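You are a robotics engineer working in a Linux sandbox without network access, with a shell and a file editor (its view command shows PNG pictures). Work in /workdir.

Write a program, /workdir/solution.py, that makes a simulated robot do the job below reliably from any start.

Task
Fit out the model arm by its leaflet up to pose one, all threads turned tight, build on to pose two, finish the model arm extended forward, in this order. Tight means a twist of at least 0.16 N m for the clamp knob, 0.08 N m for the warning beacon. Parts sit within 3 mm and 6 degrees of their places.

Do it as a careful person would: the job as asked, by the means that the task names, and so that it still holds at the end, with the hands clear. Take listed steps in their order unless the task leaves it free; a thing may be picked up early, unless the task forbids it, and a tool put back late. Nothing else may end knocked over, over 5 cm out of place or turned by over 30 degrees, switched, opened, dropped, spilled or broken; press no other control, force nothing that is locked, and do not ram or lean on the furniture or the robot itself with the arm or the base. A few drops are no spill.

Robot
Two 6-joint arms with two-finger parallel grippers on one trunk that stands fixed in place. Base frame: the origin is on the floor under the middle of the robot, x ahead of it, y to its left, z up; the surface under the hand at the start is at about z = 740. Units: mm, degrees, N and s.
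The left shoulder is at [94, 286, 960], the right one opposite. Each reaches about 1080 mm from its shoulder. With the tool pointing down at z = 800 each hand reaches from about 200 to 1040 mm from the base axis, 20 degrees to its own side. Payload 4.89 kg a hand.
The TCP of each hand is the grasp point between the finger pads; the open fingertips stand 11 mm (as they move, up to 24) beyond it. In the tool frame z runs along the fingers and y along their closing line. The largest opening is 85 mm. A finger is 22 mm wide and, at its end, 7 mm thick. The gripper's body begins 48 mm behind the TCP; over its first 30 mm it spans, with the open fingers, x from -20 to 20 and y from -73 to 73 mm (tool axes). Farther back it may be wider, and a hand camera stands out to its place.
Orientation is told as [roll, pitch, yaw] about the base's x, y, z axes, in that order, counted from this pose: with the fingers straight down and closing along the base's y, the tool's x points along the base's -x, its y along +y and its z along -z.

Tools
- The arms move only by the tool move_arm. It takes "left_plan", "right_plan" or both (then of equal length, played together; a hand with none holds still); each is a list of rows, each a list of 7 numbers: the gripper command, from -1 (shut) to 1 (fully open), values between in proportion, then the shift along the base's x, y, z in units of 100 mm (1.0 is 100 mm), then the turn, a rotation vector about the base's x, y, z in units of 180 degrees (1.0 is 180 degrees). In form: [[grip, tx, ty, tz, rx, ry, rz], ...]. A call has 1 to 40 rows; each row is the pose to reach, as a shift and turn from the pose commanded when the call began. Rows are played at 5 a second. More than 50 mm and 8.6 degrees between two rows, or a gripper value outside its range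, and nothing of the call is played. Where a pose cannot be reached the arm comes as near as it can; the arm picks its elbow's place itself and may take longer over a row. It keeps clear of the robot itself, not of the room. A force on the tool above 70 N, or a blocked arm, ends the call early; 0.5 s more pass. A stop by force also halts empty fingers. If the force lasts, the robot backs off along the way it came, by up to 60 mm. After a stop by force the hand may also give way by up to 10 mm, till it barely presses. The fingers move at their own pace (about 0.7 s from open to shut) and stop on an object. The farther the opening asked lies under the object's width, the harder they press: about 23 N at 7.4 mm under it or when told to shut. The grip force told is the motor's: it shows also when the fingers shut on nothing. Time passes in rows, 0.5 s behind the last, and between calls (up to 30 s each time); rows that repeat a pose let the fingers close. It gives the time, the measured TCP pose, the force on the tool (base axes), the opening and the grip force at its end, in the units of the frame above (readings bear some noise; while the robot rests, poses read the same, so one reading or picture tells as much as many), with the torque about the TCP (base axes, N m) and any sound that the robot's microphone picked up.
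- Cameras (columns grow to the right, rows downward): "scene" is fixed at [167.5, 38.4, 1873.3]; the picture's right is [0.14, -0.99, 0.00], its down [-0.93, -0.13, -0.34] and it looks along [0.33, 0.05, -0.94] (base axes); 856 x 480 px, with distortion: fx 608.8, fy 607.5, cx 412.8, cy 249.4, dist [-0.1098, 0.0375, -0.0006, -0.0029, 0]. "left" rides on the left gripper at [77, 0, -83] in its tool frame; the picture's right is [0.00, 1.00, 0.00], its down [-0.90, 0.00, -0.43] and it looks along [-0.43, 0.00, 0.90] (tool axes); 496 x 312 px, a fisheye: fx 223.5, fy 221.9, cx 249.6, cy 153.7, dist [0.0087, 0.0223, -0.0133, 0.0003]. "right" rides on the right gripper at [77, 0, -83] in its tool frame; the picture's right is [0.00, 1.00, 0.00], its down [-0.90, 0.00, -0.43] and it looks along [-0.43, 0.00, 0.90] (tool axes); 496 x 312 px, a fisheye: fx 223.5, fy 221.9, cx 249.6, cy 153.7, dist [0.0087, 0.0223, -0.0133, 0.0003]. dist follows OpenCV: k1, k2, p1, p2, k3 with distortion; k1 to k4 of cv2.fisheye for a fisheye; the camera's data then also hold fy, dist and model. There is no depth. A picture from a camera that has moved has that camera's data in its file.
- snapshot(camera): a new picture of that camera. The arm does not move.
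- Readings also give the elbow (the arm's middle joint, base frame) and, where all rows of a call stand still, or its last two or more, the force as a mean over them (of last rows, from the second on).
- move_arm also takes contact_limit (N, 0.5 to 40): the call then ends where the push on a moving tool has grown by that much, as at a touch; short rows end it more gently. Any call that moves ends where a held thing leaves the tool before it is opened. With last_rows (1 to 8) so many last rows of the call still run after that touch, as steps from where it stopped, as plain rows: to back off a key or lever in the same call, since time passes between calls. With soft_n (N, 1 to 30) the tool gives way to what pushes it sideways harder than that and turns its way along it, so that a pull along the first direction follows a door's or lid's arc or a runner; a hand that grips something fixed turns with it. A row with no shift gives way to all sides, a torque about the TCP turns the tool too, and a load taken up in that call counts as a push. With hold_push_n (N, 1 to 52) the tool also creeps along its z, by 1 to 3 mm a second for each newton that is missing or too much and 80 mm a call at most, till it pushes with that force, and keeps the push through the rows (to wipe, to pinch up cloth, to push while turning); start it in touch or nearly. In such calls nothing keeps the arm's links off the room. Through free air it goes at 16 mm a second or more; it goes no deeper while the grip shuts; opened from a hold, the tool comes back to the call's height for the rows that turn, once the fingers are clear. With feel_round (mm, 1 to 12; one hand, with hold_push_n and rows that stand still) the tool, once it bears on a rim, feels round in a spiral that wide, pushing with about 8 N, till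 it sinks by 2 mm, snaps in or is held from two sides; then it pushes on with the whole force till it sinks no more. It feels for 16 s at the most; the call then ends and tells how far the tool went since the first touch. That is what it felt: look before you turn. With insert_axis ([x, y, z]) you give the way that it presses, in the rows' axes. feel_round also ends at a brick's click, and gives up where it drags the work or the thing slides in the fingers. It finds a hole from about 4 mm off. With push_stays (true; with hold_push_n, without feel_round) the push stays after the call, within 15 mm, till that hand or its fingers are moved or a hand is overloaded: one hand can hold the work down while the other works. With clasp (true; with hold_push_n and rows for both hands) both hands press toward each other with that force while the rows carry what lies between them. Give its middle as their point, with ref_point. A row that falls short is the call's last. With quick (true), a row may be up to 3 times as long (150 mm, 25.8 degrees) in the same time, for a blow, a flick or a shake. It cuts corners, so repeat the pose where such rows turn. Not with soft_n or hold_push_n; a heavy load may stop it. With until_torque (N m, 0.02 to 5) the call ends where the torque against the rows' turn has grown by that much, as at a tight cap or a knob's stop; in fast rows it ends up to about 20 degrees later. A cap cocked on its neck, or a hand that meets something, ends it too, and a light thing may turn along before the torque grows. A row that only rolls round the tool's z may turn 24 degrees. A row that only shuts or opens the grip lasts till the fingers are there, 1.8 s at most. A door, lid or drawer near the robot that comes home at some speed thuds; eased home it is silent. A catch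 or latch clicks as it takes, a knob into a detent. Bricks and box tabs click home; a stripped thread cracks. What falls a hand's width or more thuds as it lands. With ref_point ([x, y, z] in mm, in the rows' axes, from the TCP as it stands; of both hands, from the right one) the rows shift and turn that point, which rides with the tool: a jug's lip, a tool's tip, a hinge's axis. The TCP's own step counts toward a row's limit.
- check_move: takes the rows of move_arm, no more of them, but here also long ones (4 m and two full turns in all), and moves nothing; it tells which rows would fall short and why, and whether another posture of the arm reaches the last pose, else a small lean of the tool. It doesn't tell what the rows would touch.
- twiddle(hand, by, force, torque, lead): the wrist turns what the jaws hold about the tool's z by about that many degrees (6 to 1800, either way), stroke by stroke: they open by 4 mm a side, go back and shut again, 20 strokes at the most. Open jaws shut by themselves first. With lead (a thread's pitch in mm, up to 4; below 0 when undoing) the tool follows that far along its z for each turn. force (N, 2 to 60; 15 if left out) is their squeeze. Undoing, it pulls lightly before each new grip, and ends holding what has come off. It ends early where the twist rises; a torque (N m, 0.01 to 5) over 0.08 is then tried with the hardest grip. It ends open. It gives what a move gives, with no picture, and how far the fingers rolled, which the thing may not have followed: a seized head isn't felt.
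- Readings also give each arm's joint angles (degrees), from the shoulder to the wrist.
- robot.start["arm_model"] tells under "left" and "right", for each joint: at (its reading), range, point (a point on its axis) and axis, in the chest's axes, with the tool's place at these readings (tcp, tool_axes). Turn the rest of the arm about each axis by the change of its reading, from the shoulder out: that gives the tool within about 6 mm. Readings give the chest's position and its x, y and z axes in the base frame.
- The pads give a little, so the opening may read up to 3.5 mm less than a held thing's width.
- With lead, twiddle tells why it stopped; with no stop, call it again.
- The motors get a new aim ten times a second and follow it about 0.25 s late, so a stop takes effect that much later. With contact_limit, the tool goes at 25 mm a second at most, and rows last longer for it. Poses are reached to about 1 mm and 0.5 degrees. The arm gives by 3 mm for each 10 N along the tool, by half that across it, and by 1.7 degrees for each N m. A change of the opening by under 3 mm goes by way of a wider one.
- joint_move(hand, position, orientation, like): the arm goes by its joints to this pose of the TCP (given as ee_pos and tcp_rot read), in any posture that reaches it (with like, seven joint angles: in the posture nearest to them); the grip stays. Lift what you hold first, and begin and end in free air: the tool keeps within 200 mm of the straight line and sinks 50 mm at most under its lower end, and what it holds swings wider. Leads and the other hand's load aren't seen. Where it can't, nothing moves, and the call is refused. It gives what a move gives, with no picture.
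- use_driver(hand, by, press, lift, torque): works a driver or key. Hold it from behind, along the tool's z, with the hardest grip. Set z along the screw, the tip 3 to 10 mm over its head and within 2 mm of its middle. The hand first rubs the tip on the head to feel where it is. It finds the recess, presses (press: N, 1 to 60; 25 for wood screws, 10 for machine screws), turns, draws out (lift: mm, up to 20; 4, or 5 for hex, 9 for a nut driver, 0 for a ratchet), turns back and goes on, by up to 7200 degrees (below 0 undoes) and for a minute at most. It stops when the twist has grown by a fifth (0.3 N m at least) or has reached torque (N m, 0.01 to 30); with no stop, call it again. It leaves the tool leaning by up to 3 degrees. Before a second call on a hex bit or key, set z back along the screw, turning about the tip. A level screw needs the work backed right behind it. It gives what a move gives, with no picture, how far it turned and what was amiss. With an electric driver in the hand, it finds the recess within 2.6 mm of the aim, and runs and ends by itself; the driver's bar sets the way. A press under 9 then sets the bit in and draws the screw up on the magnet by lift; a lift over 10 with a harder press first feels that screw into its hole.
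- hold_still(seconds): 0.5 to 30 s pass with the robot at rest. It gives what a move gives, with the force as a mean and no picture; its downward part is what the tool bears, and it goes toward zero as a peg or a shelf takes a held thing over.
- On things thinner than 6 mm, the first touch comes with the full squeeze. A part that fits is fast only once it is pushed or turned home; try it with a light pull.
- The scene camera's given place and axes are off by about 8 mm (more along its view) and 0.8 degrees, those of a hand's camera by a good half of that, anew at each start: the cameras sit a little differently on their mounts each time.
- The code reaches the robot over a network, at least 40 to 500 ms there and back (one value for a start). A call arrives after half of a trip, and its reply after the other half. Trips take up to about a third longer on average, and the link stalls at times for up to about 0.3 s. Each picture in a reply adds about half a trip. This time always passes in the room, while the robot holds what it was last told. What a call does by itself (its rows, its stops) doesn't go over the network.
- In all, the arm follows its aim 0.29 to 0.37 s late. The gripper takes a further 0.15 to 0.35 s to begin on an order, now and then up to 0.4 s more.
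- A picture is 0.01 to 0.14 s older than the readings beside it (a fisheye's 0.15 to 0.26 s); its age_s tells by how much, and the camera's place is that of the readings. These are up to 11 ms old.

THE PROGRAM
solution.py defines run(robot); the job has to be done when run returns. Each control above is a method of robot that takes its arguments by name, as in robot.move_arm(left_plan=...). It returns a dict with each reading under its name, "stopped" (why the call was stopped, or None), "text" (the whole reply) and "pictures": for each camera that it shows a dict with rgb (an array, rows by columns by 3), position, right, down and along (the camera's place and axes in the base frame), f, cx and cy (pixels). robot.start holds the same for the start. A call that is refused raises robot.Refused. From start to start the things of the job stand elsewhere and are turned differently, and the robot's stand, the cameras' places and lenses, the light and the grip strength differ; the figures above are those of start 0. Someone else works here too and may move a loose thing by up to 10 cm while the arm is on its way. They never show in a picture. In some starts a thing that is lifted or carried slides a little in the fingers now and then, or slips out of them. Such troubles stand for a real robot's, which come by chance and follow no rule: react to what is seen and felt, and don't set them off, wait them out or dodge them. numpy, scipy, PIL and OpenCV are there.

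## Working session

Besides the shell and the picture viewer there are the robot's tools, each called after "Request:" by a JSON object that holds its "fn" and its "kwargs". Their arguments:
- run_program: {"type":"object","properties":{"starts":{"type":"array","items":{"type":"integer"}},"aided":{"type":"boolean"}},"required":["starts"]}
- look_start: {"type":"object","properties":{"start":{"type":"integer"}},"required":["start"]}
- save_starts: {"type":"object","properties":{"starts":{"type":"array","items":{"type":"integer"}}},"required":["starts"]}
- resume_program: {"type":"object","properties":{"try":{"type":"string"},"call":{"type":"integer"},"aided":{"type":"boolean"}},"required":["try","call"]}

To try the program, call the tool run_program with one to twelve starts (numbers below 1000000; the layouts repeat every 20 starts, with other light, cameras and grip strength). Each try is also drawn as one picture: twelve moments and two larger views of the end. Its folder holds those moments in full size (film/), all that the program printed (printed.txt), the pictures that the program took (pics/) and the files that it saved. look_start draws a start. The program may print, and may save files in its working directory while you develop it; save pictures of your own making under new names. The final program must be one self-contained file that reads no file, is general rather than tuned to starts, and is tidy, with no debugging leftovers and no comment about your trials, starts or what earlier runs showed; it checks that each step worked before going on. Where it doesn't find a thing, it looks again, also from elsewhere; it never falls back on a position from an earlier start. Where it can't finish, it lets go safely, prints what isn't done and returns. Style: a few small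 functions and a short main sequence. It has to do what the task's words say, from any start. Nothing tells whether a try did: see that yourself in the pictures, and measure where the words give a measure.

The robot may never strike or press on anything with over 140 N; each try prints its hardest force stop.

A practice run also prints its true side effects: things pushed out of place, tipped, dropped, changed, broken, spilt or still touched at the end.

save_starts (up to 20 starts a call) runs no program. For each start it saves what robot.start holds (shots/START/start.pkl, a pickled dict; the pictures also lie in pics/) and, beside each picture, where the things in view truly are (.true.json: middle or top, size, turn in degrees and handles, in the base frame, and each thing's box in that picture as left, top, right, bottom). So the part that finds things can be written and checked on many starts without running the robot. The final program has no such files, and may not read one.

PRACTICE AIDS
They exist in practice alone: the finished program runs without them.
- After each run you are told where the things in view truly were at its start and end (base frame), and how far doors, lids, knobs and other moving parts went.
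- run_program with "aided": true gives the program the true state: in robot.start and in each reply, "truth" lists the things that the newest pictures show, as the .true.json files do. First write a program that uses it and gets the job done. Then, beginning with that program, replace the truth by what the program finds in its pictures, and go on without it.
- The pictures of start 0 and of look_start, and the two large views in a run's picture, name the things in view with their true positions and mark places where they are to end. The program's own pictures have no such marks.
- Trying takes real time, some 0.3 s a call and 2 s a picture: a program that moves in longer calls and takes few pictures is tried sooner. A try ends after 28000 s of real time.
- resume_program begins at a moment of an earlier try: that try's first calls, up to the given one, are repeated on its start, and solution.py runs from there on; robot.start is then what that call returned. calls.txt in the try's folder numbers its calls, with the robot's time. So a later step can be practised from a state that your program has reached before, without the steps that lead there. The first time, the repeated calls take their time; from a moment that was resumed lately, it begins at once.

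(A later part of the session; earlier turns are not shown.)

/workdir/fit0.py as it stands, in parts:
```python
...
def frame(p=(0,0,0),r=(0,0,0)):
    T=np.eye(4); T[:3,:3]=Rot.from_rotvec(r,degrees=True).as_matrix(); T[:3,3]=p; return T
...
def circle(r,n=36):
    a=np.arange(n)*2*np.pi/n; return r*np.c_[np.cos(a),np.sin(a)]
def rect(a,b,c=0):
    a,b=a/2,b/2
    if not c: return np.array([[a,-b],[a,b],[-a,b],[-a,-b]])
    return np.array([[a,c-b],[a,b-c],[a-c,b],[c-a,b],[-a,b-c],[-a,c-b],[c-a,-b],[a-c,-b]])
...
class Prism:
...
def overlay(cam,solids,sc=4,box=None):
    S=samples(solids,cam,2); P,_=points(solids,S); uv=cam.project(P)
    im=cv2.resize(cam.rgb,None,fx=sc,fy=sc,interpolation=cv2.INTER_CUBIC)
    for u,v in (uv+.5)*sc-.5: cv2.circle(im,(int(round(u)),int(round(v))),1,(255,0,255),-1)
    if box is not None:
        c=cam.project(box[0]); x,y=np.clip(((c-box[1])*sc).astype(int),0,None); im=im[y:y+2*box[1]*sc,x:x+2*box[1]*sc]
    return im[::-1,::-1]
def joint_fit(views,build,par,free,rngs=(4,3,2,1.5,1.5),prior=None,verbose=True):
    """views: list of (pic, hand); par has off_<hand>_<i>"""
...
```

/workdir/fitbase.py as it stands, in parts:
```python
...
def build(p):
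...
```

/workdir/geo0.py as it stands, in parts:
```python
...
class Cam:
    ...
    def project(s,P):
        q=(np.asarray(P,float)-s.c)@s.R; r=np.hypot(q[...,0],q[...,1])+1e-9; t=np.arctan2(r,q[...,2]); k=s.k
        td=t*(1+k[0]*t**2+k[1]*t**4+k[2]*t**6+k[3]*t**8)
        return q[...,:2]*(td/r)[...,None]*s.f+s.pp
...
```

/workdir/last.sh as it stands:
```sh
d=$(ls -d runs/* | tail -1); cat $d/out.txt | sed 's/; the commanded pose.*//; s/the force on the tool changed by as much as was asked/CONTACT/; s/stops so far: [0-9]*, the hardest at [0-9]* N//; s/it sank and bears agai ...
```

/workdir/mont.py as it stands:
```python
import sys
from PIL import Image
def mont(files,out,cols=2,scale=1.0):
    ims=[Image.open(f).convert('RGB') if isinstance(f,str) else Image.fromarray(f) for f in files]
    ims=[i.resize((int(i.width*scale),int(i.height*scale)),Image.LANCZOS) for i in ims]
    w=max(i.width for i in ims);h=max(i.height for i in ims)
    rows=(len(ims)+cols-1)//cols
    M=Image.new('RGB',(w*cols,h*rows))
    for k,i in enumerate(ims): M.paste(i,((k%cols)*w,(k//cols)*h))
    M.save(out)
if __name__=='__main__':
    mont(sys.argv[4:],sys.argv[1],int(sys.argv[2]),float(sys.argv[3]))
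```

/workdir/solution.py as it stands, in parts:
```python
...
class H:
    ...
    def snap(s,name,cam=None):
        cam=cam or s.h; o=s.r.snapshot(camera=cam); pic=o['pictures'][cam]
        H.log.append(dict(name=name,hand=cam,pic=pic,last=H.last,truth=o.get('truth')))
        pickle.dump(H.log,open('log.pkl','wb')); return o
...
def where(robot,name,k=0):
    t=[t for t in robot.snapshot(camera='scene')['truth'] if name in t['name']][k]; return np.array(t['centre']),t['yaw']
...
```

```bash
cd /workdir; sh last.sh | grep -v over
```

```text
875.8 at [642.5 -2.6 922.8] [ 29.7 69.3 -134.9] F [-6.1 1.1 -0.7] T [-0.01 -0.07 -0.18] gap 62.1 0.4 row4: the force on the tool passed its limit at 70 N (the readings are from after the stop)
877.6 grip [643. -2.3 923.1] [ 29.6 69.3 -135. ] F [-0.5 0.3 0.3] T [-0.03 0.01 -0.03] gap 0.0 17.6 
879.0 turn [643.4 -6. 919.8] [ 26.3 71.2 -137.1] F [ 0.1 -0.1 0.2] T [ 0.04 -0.01 0. ] gap 0.0 18.2 right hand out of reach, approached as far as the arm can: row 2 (row 2: joint 6 at its end (1 is at the shoulder); short by 4.0 mm and 5.0 degrees) 
880.0 turn [643.5 -7.3 918.7] [ 27.1 71.6 -135.9] F [ 1. -0.1 0.2] T [0.03 0. 0.01] gap 0.0 18.1 right hand out of reach, approached as far as the arm can: row 1 (row 1: joint 6 at its end (1 is at the shoulder); short by 3.0 mm and 3.0 degrees) 
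880.9 turn [643.9 -8.5 917.6] [ 25.9 71.9 -137.1] F [-0.3 0.1 0.4] T [0.01 0.02 0.01] gap 0.0 17.4 right hand out of reach, approached as far as the arm can: row 1 (row 1: joint 6 at its end (1 is at the shoulder); short by 3.0 mm and 3.0 degrees) 
881.9 turn [644.1 -9.4 917.4] [ 26.7 72.3 -136.2] F [-0.2 -0.4 0.4] T [ 0.01 -0.02 -0.02] gap 0.0 17.5 right hand out of reach, approached as far as the arm can: row 1 (row 1: joint 6 at its end (1 is at the shoulder); short by 3.0 mm and 3.0 degrees) 
882.9 turn [644.8 -10.6 915.7] [ 26.2 73.1 -136.2] F [0.1 0.3 0.2] T [ 0. -0.06 -0.03] gap 0.0 18.1 right hand out of reach, approached as far as the arm can: row 1 (row 1: joint 6 at its end (1 is at the shoulder); short by 3.0 mm and 3.0 degrees) 
883.9 turn [645.1 -11.6 915.7] [ 26.2 73. -136.2] F [ 0.7 -0.2 -0.1] T [-0.03 0.02 -0.01] gap 0.0 17.7 right hand out of reach, approached as far as the arm can: row 1 (row 1: joint 6 at its end (1 is at the shoulder); short by 3.0 mm and 3.0 degrees) 
 truth model arm wrist [691.0, -32.0, 933.0] None None 0.9
 truth model arm elbow [685.0, 23.0, 899.0] None None 0.5
 truth model arm shoulder [665.0, 96.0, 852.0] None None 57.1
 truth model arm turret [657.0, 130.0, 808.0] None None 30.0
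886.0 grip [644.9 -11.4 914.9] [ 26.2 73. -136.2] F [-0.1 0.1 -1.5] T [ 0. -0.02 -0.01] gap 62.1 0.1 
 truth model arm wrist [684.0, -33.0, 933.0] None None 0.9
 truth model arm elbow [681.0, 22.0, 899.0] None None 0.5
 truth model arm shoulder [664.0, 96.0, 852.0] None None 57.2
 truth model arm turret [657.0, 131.0, 808.0] None None 27.6
{'wrist': 0.9, 'elbow': 0.5, 'shoulder': 57.2, 'turret': 27.6}
901.6 grip [526.8 45.7 768.5] [ 0.2 -25. 12. ] F [ 0. -0.1 0.2] T [0.03 0.01 0.02] gap 20.1 22.9 
 truth blue motor [534.0, 47.0, 850.0] -78.0 90 None
909.9 touch [654.6 -7.4 940.1] [-35. -20.9 13.8] F [-0.5 1. 0. ] T [ 0.03 -0.03 -0.01] gap 20.1 22.9 row7: CONTACT
 truth blue motor [662.0, -17.0, 924.0] -90.0 90 None
916.8 feel [655.5 -7. 939.2] [-36.5 -20.9 14.1] F [-1.8 0.6 -1.9] T [ 0. -0.05 -0.03] gap 20.1 22.5 went: [0.9, 0.5, -0.9] heard: snap row5: SANK
 truth blue motor [663.0, -17.0, 924.0] -91.0 90 None
918.6 grip [655.4 -6. 939. ] [-36.4 -20.9 14.1] F [-0.2 1.6 -1.1] T [ 0.05 0.04 -0.04] gap 40.2 0.1 heard: pop 
 truth blue motor [534.0, -81.0, 750.0] -88.0 90 None
 truth model arm wrist [676.0, -32.0, 935.0] None None 3.4
 truth model arm elbow [675.0, 23.0, 900.0] None None -0.9
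 truth model arm shoulder [662.0, 96.0, 852.0] None None 57.1
 truth model arm turret [657.0, 131.0, 808.0] None None 24.5
925.6 at [685.6 -48.2 949.3] [ -0.4 -30. 90.2] F [ 0.3 0. -0.8] T [ 0. 0.01 -0.03] gap 56.1 0.0 
927.2 grip [685.1 -48.4 949.6] [ -0.1 -29.9 90.1] F [-5.2 -1.5 1.1] T [-0.07 0.26 0.31] gap 36.1 22.4 
928.6 turn [685.1 -40.3 955.9] [ 0.1 -13. 89.9] F [-1.6 1.8 -5.9] T [ 0.04 0.2 -0.11] gap 36.1 22.9 
930.0 turn [685. -30.4 960.5] [ 0. 3.8 90. ] F [ 0.4 3.5 -7.6] T [0.13 0.24 0.01] gap 36.1 22.5 
 truth model arm wrist [691.0, -29.0, 937.0] None None -20.1
 truth model arm elbow [685.0, 22.0, 897.0] None None -1.9
 truth model arm shoulder [665.0, 95.0, 851.0] None None 58.9
 truth model arm turret [657.0, 130.0, 808.0] None None 30.0
933.3 grip [684.7 -29.5 961. ] [-0.2 3.9 89.9] F [-0.3 -0.1 -0.2] T [ 0. 0. -0.01] gap 56.7 0.1 
 truth model arm wrist [691.0, -29.0, 937.0] None None -20.1
 truth model arm elbow [685.0, 22.0, 897.0] None None -2.0
 truth model arm shoulder [665.0, 95.0, 851.0] None None 58.9
 truth model arm turret [657.0, 130.0, 808.0] None None 30.0
{'wrist': -20.1, 'elbow': -2.0, 'shoulder': 58.9, 'turret': 30.0}
946.0 grip [ 499.7 -270.5 767.7] [ 0.1 40.1 81.3] F [ 0.6 -0.1 0.4] T [ 0.02 0.03 -0.02] gap 35.9 22.1 
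 truth force sensor [498.0, -278.0, 852.0] 81.0 0 None
955.4 touch [684.1 -47.3 973.3] [-0.2 3.1 90.1] F [ 0.2 2. -0.5] T [-0.01 -0.01 -0.03] gap 35.9 23.1 heard: snap row7: CONTACT
 truth force sensor [684.0, -44.0, 956.0] 90.0 37 None
973.0 feel [684. -41.1 957.3] [ 0.7 3. 89. ] F [ 1.6 -2. 4.2] T [ 0.03 -0.02 -0.05] gap 35.9 22.7 went: [-0.1, 6.2, -15.7] 
 truth force sensor [684.0, -39.0, 943.0] 90.0 13 None
 truth model arm wrist [690.0, -34.0, 919.0] None None -52.0
 truth model arm elbow [684.0, 14.0, 882.0] None None -1.3
 truth model arm shoulder [665.0, 93.0, 846.0] None None 66.3
975.1 grip [684. -41.2 957.1] [ 0.7 3.1 89. ] F [ 0.2 -0.1 0.4] T [ 0.02 -0.01 0. ] gap 56.0 0.1 
 truth force sensor [684.0, -39.0, 943.0] 90.0 13 None
{'wrist': -52.1, 'elbow': -1.3, 'shoulder': 66.4, 'turret': 29.6}
983.9 [653.4 -41.6 908.5] [-4.3 37.6 93.7] F [ 1. -3.3 4.4] T [ 0.05 -0.11 -0.13] gap 60.4 2.7 heard: pop row14: the force on the tool passed its limit at 75 N (the readings are from after the stop)
985.4 [655.1 -44.3 905.5] [-7.1 37.4 91.8] F [-5. -6.5 5.2] T [ 0.1 -0.14 -0.14] gap 60.0 0.0 heard: snap row3: the force on the tool passed its limit at 80 N (the readings are from after the stop)
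986.7 [664.7 -52.7 893.9] [-9.1 37.8 89.6] F [-8.9 -8.6 6.1] T [ 0.26 -0.07 0. ] gap 72.8 0.1 row3: the force on the tool passed its limit at 80 N (the readings are from after the stop)
988.9 grip [665.6 -55. 898.1] [-8.8 37. 89.8] F [-0.1 -8.7 13.3] T [0.54 0.02 0.03] gap 0.0 12.8 
990.2 [665.7 -53.2 922. ] [-8.3 38.1 90. ] F [ 1.6 0.1 -1.5] T [-0.08 0.06 -0.09] gap 0.0 17.9 row3: the held thing left the tool
 truth model hand [676.0, -28.0, 763.0] -165.0 0 None
997.7 touch [686.2 -38.3 973.7] [-0.5 27. 90. ] F [ 1.9 -0.4 -0.3] T [ 0.02 -0.01 0.02] gap 0.0 18.9 
 truth model hand [676.0, -28.0, 763.0] -165.0 0 None
1011.9 feel [689.3 -20.7 896.1] [ 0.9 26.5 90.5] F [-0.3 0. -0.4] T [-0.01 -0.01 -0.04] gap 0.0 18.3 went: [2.8, 4.9, -19.0] 
 truth model hand [676.0, -28.0, 763.0] -165.0 0 None
 truth model arm wrist [661.0, -27.0, 882.0] None None -100.0
 truth model arm elbow [661.0, 6.0, 847.0] None None -26.8
 truth model arm shoulder [657.0, 91.0, 830.0] None None 90.0
 truth model arm turret [657.0, 132.0, 808.0] None None 18.9
1014.1 grip [689.5 -20.8 895.7] [ 0.8 26.5 90.4] F [ 2.5 -1.5 -0.8] T [-0.01 -0.04 -0.01] gap 61.9 0.0 
 truth model hand [676.0, -28.0, 763.0] -165.0 0 None
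```

```bash
cd /workdir; python3 - <<'E'
import pickle,glob,numpy as np
from mont import mont
L={}
for r in ('006','007','009','010','011','012'):
    for e in pickle.load(open(f'runs/{r}_start0/log.pkl','rb')): L[e['name']]=e
print(list(L))
mont([L[n]['pic']['rgb'][::-1,::-1][55:205,175:325] for n in ['held','red','beacon','stop','yellow m','white','green m','orange','blue m','force s']],'v/a.png',5,2.4)
import glob
print([(pickle.load(open(f,'rb'))['chest position'],pickle.load(open(f,'rb'))['arm_model']['left']['point'][0]) for f in sorted(glob.glob('shots/*/start.pkl'))][::3])
E
```

```text
['held0', 'held', 'after', 'red', 'beacon', 'beacon0', 'stop0', 'stop', 'yellow m0', 'yellow m', 'y1', 'y2', 'y3', 'white0', 'white', 'e1', 'e3', 's1', 'green m0', 'green m', 'g1', 'g3', 'orange0', 'orange', 'o1', 'o3', 'el', 'blue m0', 'blue m', 'b1', 'b3', 'wr', 'sc', 'sc2', 'force s0', 'force s', 'force s1', 'force s3', 'model hand0', 'model hand', 'model hand1', 'model hand3']
[([-0.2, 0.0, 959.9], [60.0, 420.0, 0.0]), ([0.1, -0.1, 959.9], [60.0, 420.0, 0.0]), ([-0.0, -0.0, 960.1], [60.0, 420.0, 0.0]), ([-0.1, 0.0, 960.0], [60.0, 420.0, 0.0]), ([-0.0, 0.1, 959.8], [60.0, 420.0, 0.0]), ([-0.1, -0.0, 959.9], [60.0, 420.0, 0.0]), ([-0.0, -0.1, 959.9], [60.0, 420.0, 0.0])]
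```

View /workdir/v/a.png

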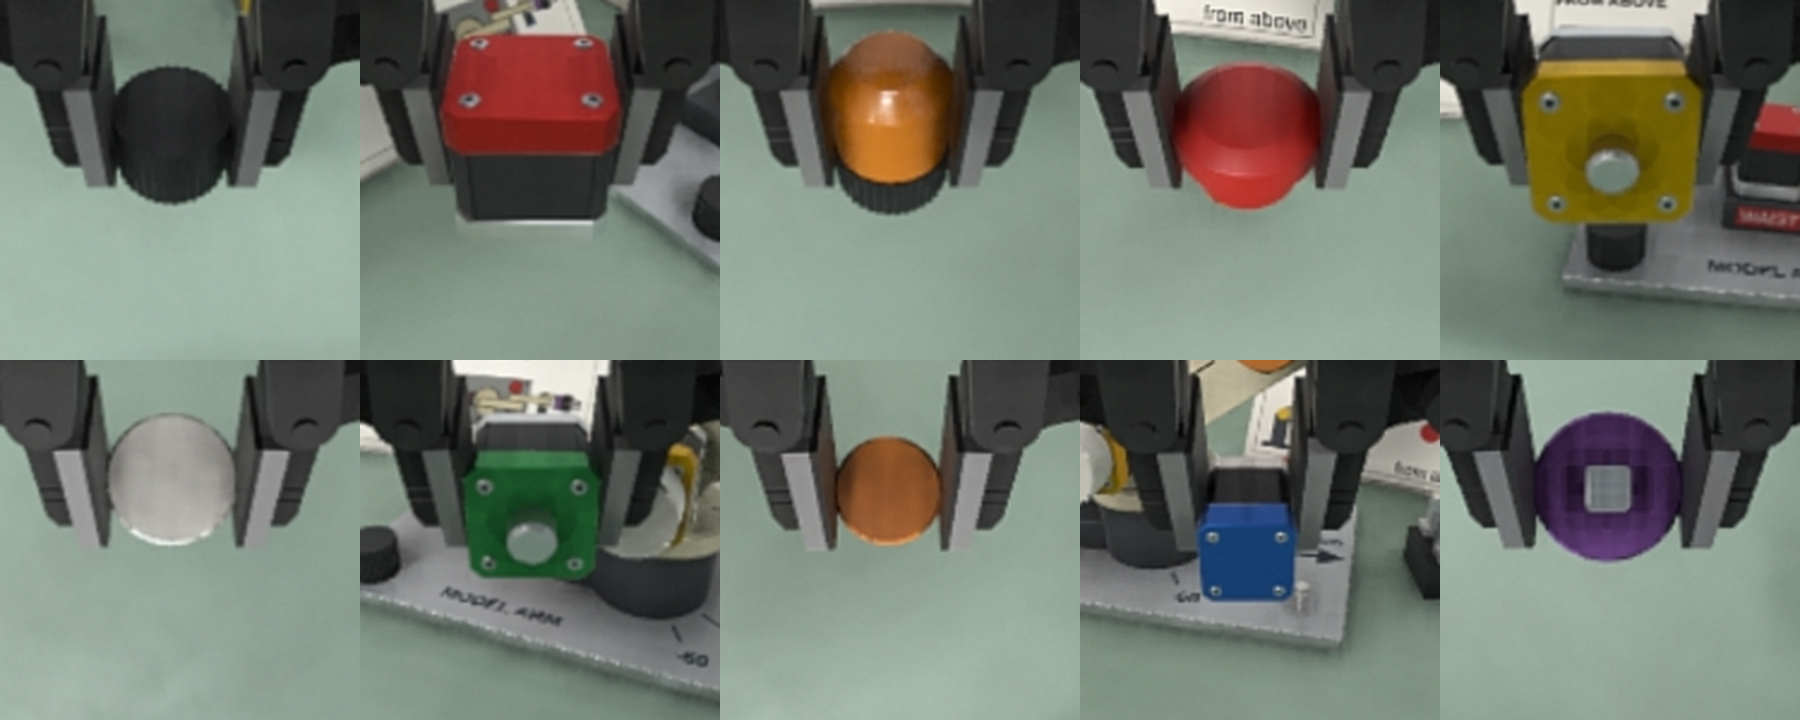

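```bash
cd /workdir; cat > fitparts.py <<'E'
from fit0 import *
from mont import mont
import glob
V=[(e['pic'],e['hand']) for e in pickle.load(open('runs/005_start0/log.pkl','rb')) if e['name'] not in('a2','a3')]
for f in glob.glob('runs/004_start0/*.pkl'):
    for h,p in pickle.load(open(f,'rb'))['pictures'].items(): V.append((p,h))
bp=pickle.load(open('basepar2.pkl','rb')); offs={k:v for k,v in bp.items() if k.startswith(('left','right'))}
def P(q,n): return lambda k:q[n+k]
def motor(q,T,peg):
    r=rect(q['w'],q['w'],q['c']); s=[Prism(r,0,q['a'],T),Prism(r,q['a'],q['b'],T),Prism(r,q['b'],q['l'],T)]
    if 'sw' in q: s.append(Prism(rect(q['sw'],q['sw']),-q['sl'],0,T))
    if peg: s.append(Prism(circle(q['pr']),q['l'],q['pl'],T))
    return s
up=lambda q:frame((q['x'],q['y'],q['z']),(0,0,q['yaw']))
side=lambda q:frame((q['x'],q['y'],q['z']+q['w']/2),(0,0,q['yaw']))@frame((17,0,0),(0,-90,0))
J={
'knob':(lambda q:[Prism(circle(q['r']),0,q['h'],up(q))],dict(x=367,y=312,yaw=0,r=14,h=20)),
'white':(lambda q:[Prism(circle(q['r']),0,q['h'],up(q))],dict(x=499,y=365,yaw=0,r=16,h=15)),
'orange':(lambda q:[Prism(circle(q['r']),0,q['h'],up(q))],dict(x=653,y=-192,yaw=0,r=13,h=15)),
'beacon':(lambda q:[Prism(circle(q['r']),0,q['a'],up(q)),Prism(circle(q['r2']),q['a'],q['b'],up(q)),Prism(circle(q['r2']),q['b'],q['h'],up(q),top=q['t']/q['r2'])],dict(x=581,y=459,yaw=0,r=14.5,a=12,r2=14,b=33,h=41,t=8)),
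'stop':(lambda q:[Prism(circle(q['r']),0,q['a'],up(q)),Prism(circle(q['r2']),q['a'],q['b'],up(q)),Prism(circle(q['r2']),q['b'],q['h'],up(q),top=q['t']/q['r2'])],dict(x=525,y=-212,yaw=0,r=12.5,a=13,r2=17,b=19,h=24,t=13)),
'sensor':(lambda q:[Prism(circle(q['r']),0,q['a'],up(q)),Prism(rect(q['w'],q['w']),q['a'],q['h'],up(q))],dict(x=498,y=-277,yaw=81,r=18,a=16,w=10,h=24)),
'red':(lambda q:motor(q,up(q),0),dict(x=626,y=390,yaw=49,w=35,c=4,a=6,b=27,l=36)),
'yellow':(lambda q:motor(q,side(q),1),dict(x=542,y=257,yaw=8,w=35,c=4,a=7,b=26,l=34,sw=11,sl=10,pr=5,pl=42)),
'green':(lambda q:motor(q,side(q),1),dict(x=548,y=147,yaw=22,w=28,c=3,a=7,b=26,l=34,sw=9,sl=10,pr=5,pl=42)),
'blue':(lambda q:motor(q,side(q),0),dict(x=529,y=47,yaw=12,w=20,c=2,a=7,b=26,l=34,sw=7,sl=10)),
'hand':(lambda q:[Prism(rect(q['l'],q['w']),0,q['a'],up(q))]+[x for s in(1,-1) for x in (Prism(rect(q['jl'],q['jw']),q['a'],q['b'],up(q)@frame((s*q['jx'],0,0))),Prism(rect(q['fl'],q['fw']),q['b'],q['h'],up(q)@frame((s*q['fx'],0,0))))],dict(x=676,y=-28,yaw=15,l=42,w=26,a=22,jl=12,jw=16,jx=12,b=27,fl=6,fw=12,fx=12,h=46)),
}
ims=[]
for n,(f,par) in J.items():
    par=dict(par,z=740.3,**offs); c=np.array([par['x'],par['y'],755]); vs=[]
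    for p,h in V:
        cam=Cam(p); uv=cam.project(c); d=np.linalg.norm(c-cam.c)
        if d<330 and 100<uv[0]<400 and 15<uv[1]<200: vs.append((d,p,h))
    vs=[v[1:] for v in sorted(vs,key=lambda v:v[0])][:6]
    free=[k for k in par if k not in offs and k!='z']
    par,C,sd=joint_fit(vs,f,par,free,rngs=(3,2.5,2,1.5,1.5),verbose=False)
    print(n,len(vs),' '.join(f'{k}={par[k]:.1f}' for k in free))
    for cam in C[:2]: ims.append(cv2.resize(overlay(cam,f(par),6,(c,int(223*34/np.linalg.norm(c-cam.c))))[:,:].copy(),(230,230),interpolation=cv2.INTER_AREA))
mont(ims,'v/a.png',8,1)
E
python3 fitparts.py
```

```text
knob 5 x=367.7 y=311.8 yaw=0.4 r=13.9 h=19.4
white 5 x=499.3 y=364.3 yaw=-0.1 r=16.0 h=13.8
orange 2 x=652.2 y=-192.4 yaw=-0.0 r=12.9 h=13.9
beacon 3 x=581.0 y=459.5 yaw=-0.2 r=13.6 a=14.6 r2=13.5 b=34.3 h=41.0 t=8.0
stop 5 x=523.9 y=-213.2 yaw=0.0 r=13.0 a=11.9 r2=16.8 b=18.8 h=23.3 t=10.9
sensor 6 x=497.5 y=-278.7 yaw=80.8 r=17.7 a=15.9 w=9.3 h=24.5
red 4 x=626.5 y=389.3 yaw=48.7 w=34.5 c=3.7 a=9.8 b=26.6 l=36.4
yellow 6 x=543.1 y=256.5 yaw=8.4 w=34.4 c=3.9 a=7.0 b=25.7 l=34.1 sw=10.2 sl=10.1 pr=4.1 pl=42.3
green 6 x=549.2 y=145.9 yaw=21.7 w=27.4 c=3.1 a=7.3 b=25.6 l=34.4 sw=8.2 sl=9.9 pr=5.0 pl=40.6
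blue 6 x=529.5 y=46.4 yaw=11.3 w=19.6 c=2.8 a=7.1 b=25.5 l=33.9 sw=6.3 sl=9.7
hand 6 x=676.2 y=-28.5 yaw=15.3 l=41.0 w=25.2 a=22.7 jl=12.0 jw=16.0 jx=13.0 b=27.8 fl=5.8 fw=11.4 fx=11.0 h=45.6
```

View /workdir/v/a.png

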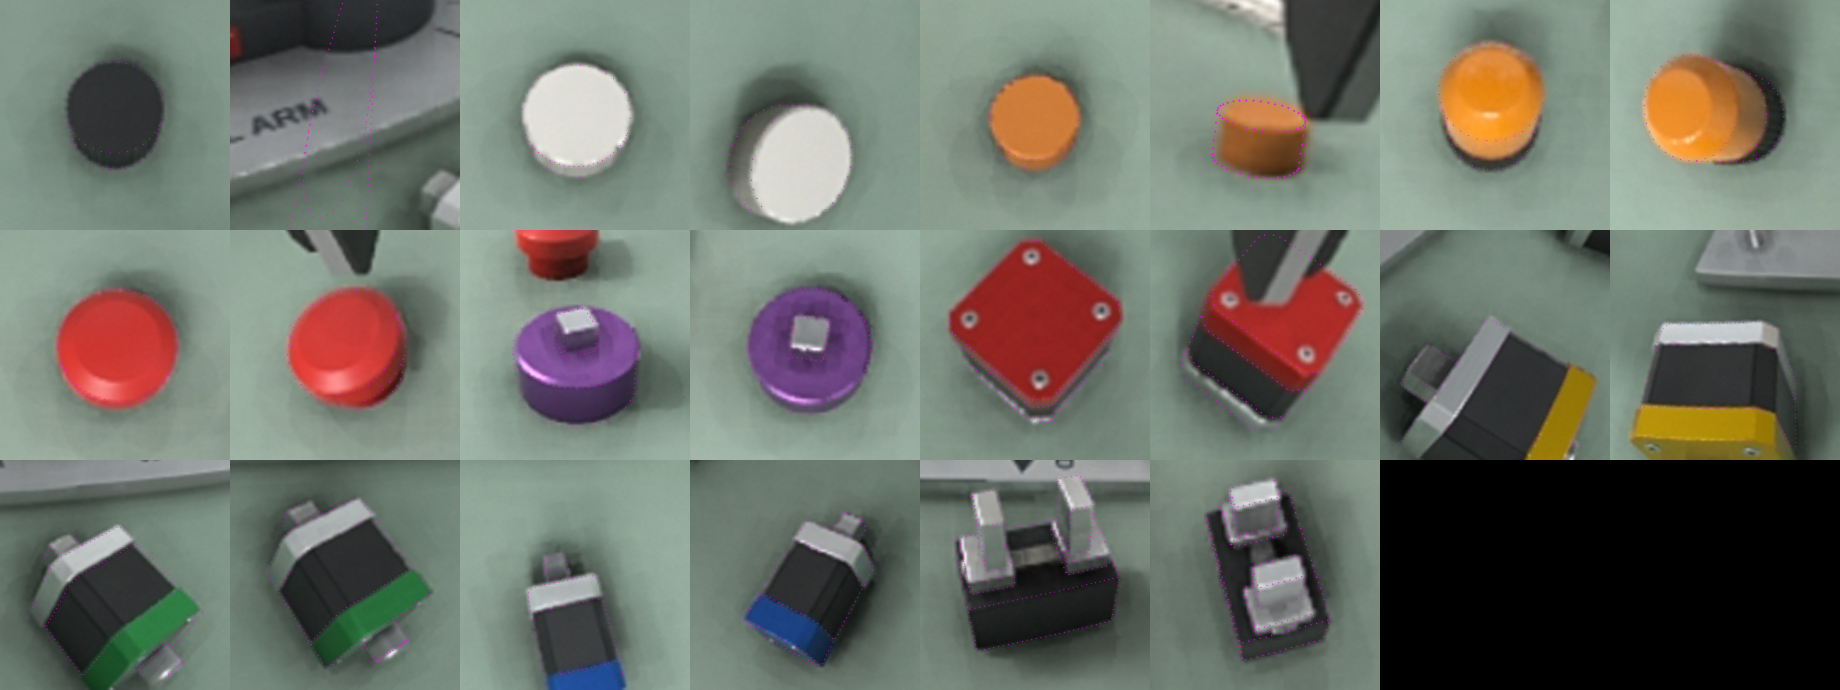

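```bash
mkdir -p /workdir/src; cd /workdir
cat > src/a_geometry.py <<'E'
"""Fit out the model arm by its leaflet and its pose card. Units: mm, degrees, N."""
import itertools

import cv2
import numpy as np
from scipy.spatial.transform import Rotation


class Trouble(Exception):
    """A step did not work out."""


# ---------------------------------------------------------------- geometry

def frame(at=(0, 0, 0), turn=(0, 0, 0)):
    """A rigid transform from a position and a rotation vector."""
    pose = np.eye(4)
    pose[:3, :3] = cv2.Rodrigues(np.radians(np.array(turn, float)))[0]
    pose[:3, 3] = at
    return pose


def spin(angle):
    return frame(turn=(0, 0, angle))


def carry(pose, points):
    """Points of a frame (or of a stack of frames), told in the outer frame."""
    return np.asarray(points, float) @ np.swapaxes(pose[..., :3, :3], -1, -2) + pose[..., None, :3, 3]


def unit(vectors):
    return vectors / (np.linalg.norm(vectors, axis=-1, keepdims=True) + 1e-12)


def turn_between(start, end):
    return Rotation.from_matrix(end[..., :3, :3] @ np.swapaxes(start[..., :3, :3], -1, -2)).as_rotvec(degrees=True)


def angle_between(start, end):
    return np.linalg.norm(turn_between(start, end), axis=-1)


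def tool_pose(at, roll=0.0, pitch=0.0, yaw=0.0):
    pose = frame(at)
    pose[:3, :3] = Rotation.from_euler("xyz", [roll, pitch, yaw], degrees=True).as_matrix() * [-1, 1, -1]
    return pose


def circle(radius, corners=32):
    angles = np.arange(corners) * 2 * np.pi / corners
    return radius * np.c_[np.cos(angles), np.sin(angles)]


def oblong(length, width, chamfer=0.0):
    a, b = length / 2, width / 2
    half = [(a, chamfer - b), (a, b - chamfer), (a - chamfer, b), (chamfer - a, b)] if chamfer else [(a, -b), (a, b)]
    return np.r_[half, np.negative(half)]


def link_shape(near_radius, far_radius, length):
    arc = circle(1)[:17]
    return np.r_[far_radius * arc + (0, length), -near_radius * arc]


class Prism:
    """A convex solid: a polygon drawn from z = low to z = high, scaled by taper on the way."""

    def __init__(self, polygon, low, high, colour=None, pose=np.eye(4), taper=1.0):
        n = len(polygon)
        this = np.arange(n)
        after = (this + 1) % n
        self.colour = colour
        self.corners = carry(pose, np.r_[np.c_[polygon, np.full(n, low)], np.c_[polygon * taper, np.full(n, high)]])
        foot = self.corners[this]
        sides = unit(np.cross(self.corners[after] - foot, self.corners[this + n] - foot))
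        self.normals = np.r_[sides, [-pose[:3, 2], pose[:3, 2]]]
        self.offsets = (self.normals * self.corners[np.r_[this, 0, n]]).sum(1)
        self.edges = np.r_[np.c_[this, after], np.c_[this, after] + n, np.c_[after, after + n]]
        self.faces = np.r_[np.c_[this, np.full(n, n)], np.c_[this, np.full(n, n + 1)], np.c_[this, after]]
        self.sharp = self.normals[self.faces].prod(1).sum(1) < 0.5
        self.middle = self.corners.mean(0)
        self.radius = np.linalg.norm(self.corners - self.middle, axis=1).max()

    def distance(self, points):
        """At most the true distance of each point; below zero inside."""
        return (points @ self.normals.T - self.offsets).max(-1)

    def hides(self, eye, points):
        """Which points lie behind this solid, seen from the eye."""
        rate = (points - eye) @ self.normals.T
        meet = (self.offsets - 0.15 - self.normals @ eye) / np.where(rate == 0, 1e-9, rate)
        enter = np.where(rate < 0, meet, -np.inf).max(1)
        leave = np.where(rate >= 0, meet, np.inf).min(1)
        return (enter < leave) & (enter < 1) & (leave > 0)


def hidden(bodies, eye, points):
    """Which points the bodies, pairs of a pose and its solids, hide from the eye."""
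    covered = np.zeros(len(points), bool)
    for pose, solids in bodies:
        local = carry(np.linalg.inv(pose), np.r_[[eye], points])
        for solid in solids:
            covered |= solid.hides(local[0], local[1:])
    return covered


E
cat > src/b_kit.py <<'E'
# ---------------------------------------------------------------- the kit

ACROSS = np.array([[0, 0, 1, 0], [1, 0, 0, 0], [0, 1, 0, 0], [0, 0, 0, 1.0]])  # z along a hinge, y along its link
FRONT = (0, -90, 0)  # turns z out of a link's front face


def motor(width, chamfer, colour, length=34, shaft=0, peg=0):
    shape = oblong(width, width, chamfer)
    solids = [Prism(shape, 0, 7, "light"), Prism(shape, 7, length - 8.5, "black"),
              Prism(shape, length - 8.5, length, colour)]
    solids += [Prism(oblong(shaft, shaft), -10, 0, "steel")] if shaft else []
    return solids + ([Prism(circle(peg), length, length + 8, "steel")] if peg else [])


def model_hand():
    solids = [Prism(oblong(41.5, 25.5), 0, 23, "black")]
    for side in (-1, 1):
        solids += [Prism(oblong(12, 16), 23, 28, "steel", frame((13 * side, 0, 0))),
                   Prism(oblong(6, 11.5), 28, 46, "steel", frame((11 * side, 0, 0)))]
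    return solids


def socket(face, height, ring, width):
    pose = frame((0, 0, height)) @ ACROSS
    return [Prism(shape, face - 0.05, face, "steel", pose) for shape in (circle(ring), oblong(width, width))]


# Each link's solids. The base's origin is on the table under the waist; forward is its -y.
LINKS = {
    "base": [Prism(oblong(130, 270), 0, 7.6, "grey", frame((0, 25, 0))),
             Prism(circle(32), 8, 46, "black"),
             Prism(oblong(38, 88), 8, 27.5, "black", frame((0, 44, 0))),
             Prism(oblong(10, 10), 28, 38, "steel", frame((0, 66, 0))),
             Prism(circle(12), 8, 20, "black", frame((25, 128, 0))),
             Prism(circle(4.2), 20, 29.5, "steel", frame((25, 128, 0))),
             Prism(circle(16), 8, 20, "yellow", frame((43, -72, 0))),
             Prism(circle(4.6), 20, 28, "black", frame((43, -72, 0))),
             Prism(circle(4), 8, 20, None, frame((-46, 138, 0))),
             Prism(circle(4), 8, 20, None, frame((-46, -88, 0)))],
    "waist": [Prism(circle(36), 46, 58, "beige"),
              Prism(circle(26), -34, -17, "beige", frame((0, 0, 90)) @ ACROSS),
              Prism(oblong(10, 40), 58, 90, None, frame((-22, 0, 0)))] + socket(-34, 90, 15, 12),
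    "shoulder": [Prism(link_shape(24.7, 21.9, 90), -15, 5, "beige", ACROSS)] + socket(-15, 90, 12.8, 10),
    "elbow": [Prism(link_shape(20.5, 17, 85), 6.2, 23.6, "beige", ACROSS)] + socket(6.2, 85, 9.7, 8),
    "wrist": [Prism(circle(18), 22, 30, "steel", frame((15, 0, 0))),
              Prism(circle(5.5), 30, 37.7, "steel", frame((15, 0, 0))),
              Prism(link_shape(14, 12, 14), 25, 33, None, ACROSS)],
}
# Each joint's place on the link before it, and its axis.
JOINTS = {"waist": ((0, 0, 0), (0, 0, 1)), "shoulder": ((0, 0, 90), (1, 0, 0)),
          "elbow": ((0, 0, 90), (1, 0, 0)), "wrist": ((0, 0, 85), (1, 0, 0))}
START_POSE = {"waist": -30.0, "shoulder": 0.0, "elbow": 0.0, "wrist": 0.0}


class Part:
    """A loose part. Its origin is the middle of the face that it sits on; it goes home along -z."""

    def __init__(self, name, solids, colour, width, middle, folds, link, seat, depth, torque=None):
        self.name, self.solids, self.colour = name, solids, colour
        self.width, self.middle = width, middle  # across the grip, and the height of the grip's middle
        self.folds = folds  # how many turns about z look alike; 0 for a round part
        self.link, self.seat = link, seat
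        self.depth = depth  # how far it slides or screws till it is home
        self.torque = torque  # the twist that makes a threaded part tight
        self.corners = np.concatenate([solid.corners for solid in solids])
        self.pose, self.fitted = None, False

    def alike(self, step=15):
        """The turns about z that leave the part's shape as it is."""
        return np.array([spin(angle) for angle in range(0, 360, 360 // self.folds if self.folds else step)])

    def resting(self, pose, table):
        """The pose, lowered or raised till the part lies on the table."""
        return frame((0, 0, table - carry(pose, self.corners)[:, 2].min())) @ pose


def make_parts():
    knob = [Prism(circle(14), 0, 20, "black")]
    stop = [Prism(circle(13), 0, 12, "red"), Prism(circle(16.8), 12, 19, "red"),
            Prism(circle(16.8), 19, 24, "red", taper=0.65)]
    beacon = [Prism(circle(14.2), 0, 14.5, "black"), Prism(circle(13.5), 14.5, 34, "orange"),
              Prism(circle(13.5), 34, 41, "orange", taper=0.6)]
    sensor = [Prism(circle(17.9), 0, 16, "purple"), Prism(oblong(9.6, 9.6), 16, 24, "steel")]
    parts = [
        Part("rear clamp knob", knob, "black", 28, 10, 0, "base", frame((-46, 138, 8)), 12, 0.22),
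        Part("front clamp knob", knob, "black", 28, 10, 0, "base", frame((-46, -88, 8)), 12, 0.22),
        Part("red motor", motor(35, 4, "red", 36), "red", 35, 18, 4, "base", frame((0, 66, 28)), 10),
        Part("stop button", stop, "red", 34, 15, 0, "base", frame((43, -72, 20)), 8),
        Part("warning beacon", beacon, "orange", 29, 12, 0, "base", frame((25, 128, 20)), 10, 0.13),
        Part("yellow motor", motor(35, 4, "yellow", shaft=10.2, peg=5), "yellow", 35, 17, 4,
             "waist", frame((-34, 0, 90), FRONT), 10),
        Part("white encoder", [Prism(circle(16), 0, 14.5, "light")], "light", 32, 8, 0,
             "waist", frame((-68, 0, 90), FRONT), 8),
        Part("green motor", motor(28, 3.2, "green", shaft=8.2, peg=5), "green", 28, 17, 4,
             "shoulder", frame((-15, 0, 90), FRONT), 10),
        Part("orange encoder", [Prism(circle(13), 0, 14.5, "orange")], "orange", 26, 8, 0,
             "shoulder", frame((-49, 0, 90), FRONT), 8),
        Part("blue motor", motor(20, 2.5, "blue", shaft=6.3), "blue", 20, 17, 4,
             "elbow", frame((6, 0, 85), FRONT), 10),
        Part("force sensor", sensor, "purple", 36, 8, 4, "wrist", frame((15, 0, 30)), 8),
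        Part("model hand", model_hand(), "black", 42, 12, 2, "wrist", frame((15, 0, 46)), 8),
    ]
    return {part.name: part for part in parts}


class World:
    """What is known of the bench: the model, its parts and whatever else stands there."""

    def __init__(self, table):
        self.base = frame((0, 0, table))
        self.angles = dict(START_POSE)
        self.parts = make_parts()
        self.others = []

    @property
    def table(self):
        return self.base[2, 3]

    def links(self, base=None, **angles):
        """Each link's pose, optionally for another place of the base or other joint angles."""
        pose = self.base if base is None else base
        poses = {"base": pose}
        for name, (at, axis) in JOINTS.items():
            poses[name] = pose = pose @ frame(at, np.multiply(axis, angles.get(name, self.angles[name])))
        return poses

    def seat(self, part):
        return self.links()[part.link] @ part.seat

    def model(self, base=None, **angles):
        """The model with what is fitted to it, as bodies."""
        links = self.links(base, **angles)
        return [(links[name], solids) for name, solids in LINKS.items()] + [
            (links[part.link] @ part.seat, part.solids) for part in self.parts.values() if part.fitted]

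    def loose(self):
        return [part for part in self.parts.values() if not part.fitted]

    def bodies(self, but=None, **angles):
        loose = [(part.pose, part.solids) for part in self.loose() if part.pose is not None and part is not but]
        return self.model(**angles) + loose + self.others


E
cat > src/c_arm.py <<'E'
# ---------------------------------------------------------------- the robot's arms

UPPER_ARM, FOREARM, WRIST_ASIDE, WRIST_STEP, TOOL_LENGTH = 425.0, 392.0, 134.0, 100.0, 242.0
CAMERA_MOUNT = np.array([[0, -0.9027, -0.4302, 77], [1, 0, 0, 0], [0, -0.4302, 0.9027, -83], [0, 0, 0, 1]])
WIDEST = 85.0


def fingertip(gap):
    """How far the fingertips stand beyond the TCP."""
    return np.sqrt(57.0 ** 2 - (gap / 2 - 5) ** 2) - 32.3


def gripper_balls(gap):
    """The gripper and its camera as balls (x, y, z, radius) in the tool frame, with the room that they need."""
    tip, inner = fingertip(gap), gap / 2
    balls = [(0, 0, -112, 48), (0, 0, -145, 50), (0, 0, -180, 55), (0, 0, -68, 24),
             (82, 0, -95, 31), (55, 0, -118, 22)]
    for side in (-1, 1):
        balls += [(x, side * (inner + y), tip - z, 1.2) for x in (-11, 0, 11) for y in (0, 7) for z in (0, 8, 16)]
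        balls += [(x, side * (inner + 7), tip - z, 9) for x in (-5, 5) for z in (22, 32)]
        balls += [(0, side * (inner + 15), tip - 47, 19), (0, side * (44 + gap / 9), -52, 24), (0, side * 30, -70, 26)]
    return np.array(balls, float)


def gripper_solids(gap):
    """What of the gripper stands in its own camera's view."""
    tip, inner = fingertip(gap), gap / 2
    solids = [Prism(oblong(44, 170), -100, -50)]
    for side in (-1, 1):
        solids += [Prism(oblong(25, 16), tip - 40, tip + 2, None, frame((0, side * (inner + 7), 0))),
                   Prism(oblong(42, 70 - inner), -55, tip - 32, None, frame((0, side * (37 + inner / 2), 0)))]
    return solids


def room(balls, bodies, table):
    """For each set of balls, how much room is left to the bodies and the table."""
    centres, radii = balls[..., :3].reshape(-1, 3), balls[..., 3].ravel()
    left = np.minimum(centres[:, 2] - table - radii, 30.0)
    for pose, solids in bodies:
        middles = carry(pose, [solid.middle for solid in solids])
        reach = max(np.linalg.norm(m - middles[0]) + solid.radius for m, solid in zip(middles, solids))
        near = np.flatnonzero(np.linalg.norm(centres - middles[0], axis=1) - radii < reach + left)
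        local = carry(np.linalg.inv(pose), centres[near])
        for solid in solids:
            left[near] = np.minimum(left[near], solid.distance(local) - radii[near])
    return left.reshape(balls.shape[:-1])


class Kinematics:
    """One arm's joints and links for given tool poses, with the elbow up."""

    def __init__(self, side, start):
        model = start["arm_model"][side]
        self.sign = 1.0 if side == "left" else -1.0
        self.shoulder = np.add(start["chest position"], model["point"][0])
        self.limits = np.delete(model["range"], 2, axis=0)

    def axes(self, at, along):
        """The wrist's centre from the shoulder, and the axes: ahead, aside and of the wrist's middle joint."""
        wrist = at - TOOL_LENGTH * along - self.shoulder
        swing = np.arcsin(np.minimum(WRIST_ASIDE / np.hypot(wrist[:, 0], wrist[:, 1]), 1))
        heading = np.arctan2(wrist[:, 1], wrist[:, 0]) + self.sign * swing
        ahead = np.c_[np.cos(heading), np.sin(heading), np.zeros(len(at))]
        aside = np.cross((0, 0, 1), ahead)
        return wrist, ahead, aside, unit(np.cross(along, aside))

    def solve(self, poses):
        """The six joint angles for each pose (not a number out of reach), and the links as balls."""
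        across, along = poses[:, :3, 0], poses[:, :3, 2]
        wrist, ahead, aside, middle = self.axes(poses[:, :3, 3], along)
        end = wrist - WRIST_STEP * middle
        out, up = (end * ahead).sum(1), end[:, 2]
        cosine = (out ** 2 + up ** 2 - UPPER_ARM ** 2 - FOREARM ** 2) / (2 * UPPER_ARM * FOREARM)
        bend = np.arccos(np.where(abs(cosine) < 1, cosine, np.nan))
        lean = np.arctan2(out, up) - np.arctan2(FOREARM * np.sin(bend), UPPER_ARM + FOREARM * np.cos(bend))
        joints = np.degrees(np.c_[
            -self.sign * np.arctan2(ahead[:, 1], ahead[:, 0]), lean, bend,
            lean + bend + np.arctan2(middle[:, 2], (middle * ahead).sum(1)),
            np.arccos(np.clip(-self.sign * (along * aside).sum(1), -1, 1)),
            self.sign * np.arctan2((across * np.cross(along, middle)).sum(1), -(across * middle).sum(1))])
        elbow = UPPER_ARM * (np.sin(lean)[:, None] * ahead + np.cos(lean)[:, None] * (0, 0, 1))
        outward = self.sign * aside
        forearm_end = end + 127 * outward
        centres = [wrist + k * along for k in (-25, 25)] + [end + k * middle for k in (-25, 15, 55)]
        centres += [end + k * outward for k in (45, 90, 150)]
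        centres += [forearm_end + k * (elbow - forearm_end) for k in (0, 0.15, 0.3, 0.5)]
        centres = np.nan_to_num(np.stack(centres, 1)) + self.shoulder
        return joints, np.concatenate([centres, np.full(centres.shape[:2] + (1,), 60.0)], 2)

    def slack(self, joints):
        """How many degrees the joints stay within their ranges, and away from a stretched elbow or wrist."""
        low = np.maximum(self.limits[:, 0], (-180, -180, 14, -180, 22, -180)) + 4
        high = np.minimum(self.limits[:, 1], (180, 180, 150, 270, 158, 180)) - 4
        return np.nan_to_num(np.minimum(joints - low, high - joints).min(1), nan=-100.0)

    def sweep(self, start, end, step=25.0, turn=5.0):
        """Tool poses along a straight line, rolling the way that the last joint can."""
        rolls = self.solve(np.array([start, end]))[0][:, 5] * self.sign
        tilt = np.degrees(np.arccos(np.clip(start[:3, 2] @ end[:3, 2], -1, 1)))
        length = np.linalg.norm(end[:3, 3] - start[:3, 3])
        count = int(max(length / step, (tilt + abs(rolls[1] - rolls[0])) / turn + length / 100)) + 1
        share = np.arange(1, count + 1)[:, None] / count
        at = start[:3, 3] + share * (end[:3, 3] - start[:3, 3])
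        along = unit(start[:3, 2] + share * (end[:3, 2] - start[:3, 2]))
        middle = self.axes(at, along)[3]
        roll = np.radians(rolls[0] + share * (rolls[1] - rolls[0]))
        across = np.sin(roll) * np.cross(along, middle) - np.cos(roll) * middle
        poses = np.tile(np.eye(4), (count, 1, 1))
        poses[:, :3] = np.stack([across, np.cross(along, across), along, at], 2)
        return poses


E
cat > t3.py <<'E'
import pickle,glob
exec(''.join(open(f).read() for f in sorted(glob.glob('src/[a-c]_*.py'))))
from mont import mont
np.set_printoptions(precision=1,suppress=True)
S=pickle.load(open('shots/0/start.pkl','rb'))
K={h:Kinematics(h,S) for h in('left','right')}
err=[]
for r in ('005','009','011','012'):
    for e in pickle.load(open(f'runs/{r}_start0/log.pkl','rb')):
        for h in K:
            o=e['last']; T=tool_pose(o[h+'_ee_pos'],*o[h+'_tcp_rot']); q,b=K[h].solve(T[None])
            err.append(q[0]-np.delete(o[h+'_joint angles'],2))
print(np.abs(err).max(0)); print(fingertip(np.array([85,50,30,0.])))
def proj(p,P):
    R=np.stack([p['right'],p['down'],p['along']]); q=(P-p['position'])@R.T
    uv,_=cv2.projectPoints(q,np.zeros(3),np.zeros(3),np.array([[p['f'],0,p['cx']],[0,p['fy'],p['cy']],[0,0,1]]),p['dist']); return uv[:,0],p['f']/q[:,2]
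ims=[]
for s,h in ((15,'right'),(17,'left'),(11,'left'),(3,'left')):
    o=pickle.load(open(f'shots/{s}/start.pkl','rb')); p=o['pictures']['scene']; im=cv2.resize(p['rgb'],None,fx=2,fy=2)
    T=tool_pose(o[h+'_ee_pos'],*o[h+'_tcp_rot']); g=gripper_balls(85); g[:,:3]=carry(T,g[:,:3]); b=np.r_[g,K[h].solve(T[None])[1][0]]
    uv,sc=proj(p,b[:,:3])
    for (u,v),r in zip(uv*2,sc*b[:,3]*2): cv2.circle(im,(int(u),int(v)),int(r)+1,(255,0,255),1)
    u,v=(uv[2]*2).astype(int); ims.append(im[max(0,v-230):max(0,v-230)+480,max(0,u-280):u+200])
mont(ims,'v/a.png',4,1)
E
python3 t3.py
```

```text
[0.1 0.2 0.3 0.2 0.1 0.1]
[10.6 21.1 23.8 24.5]
```

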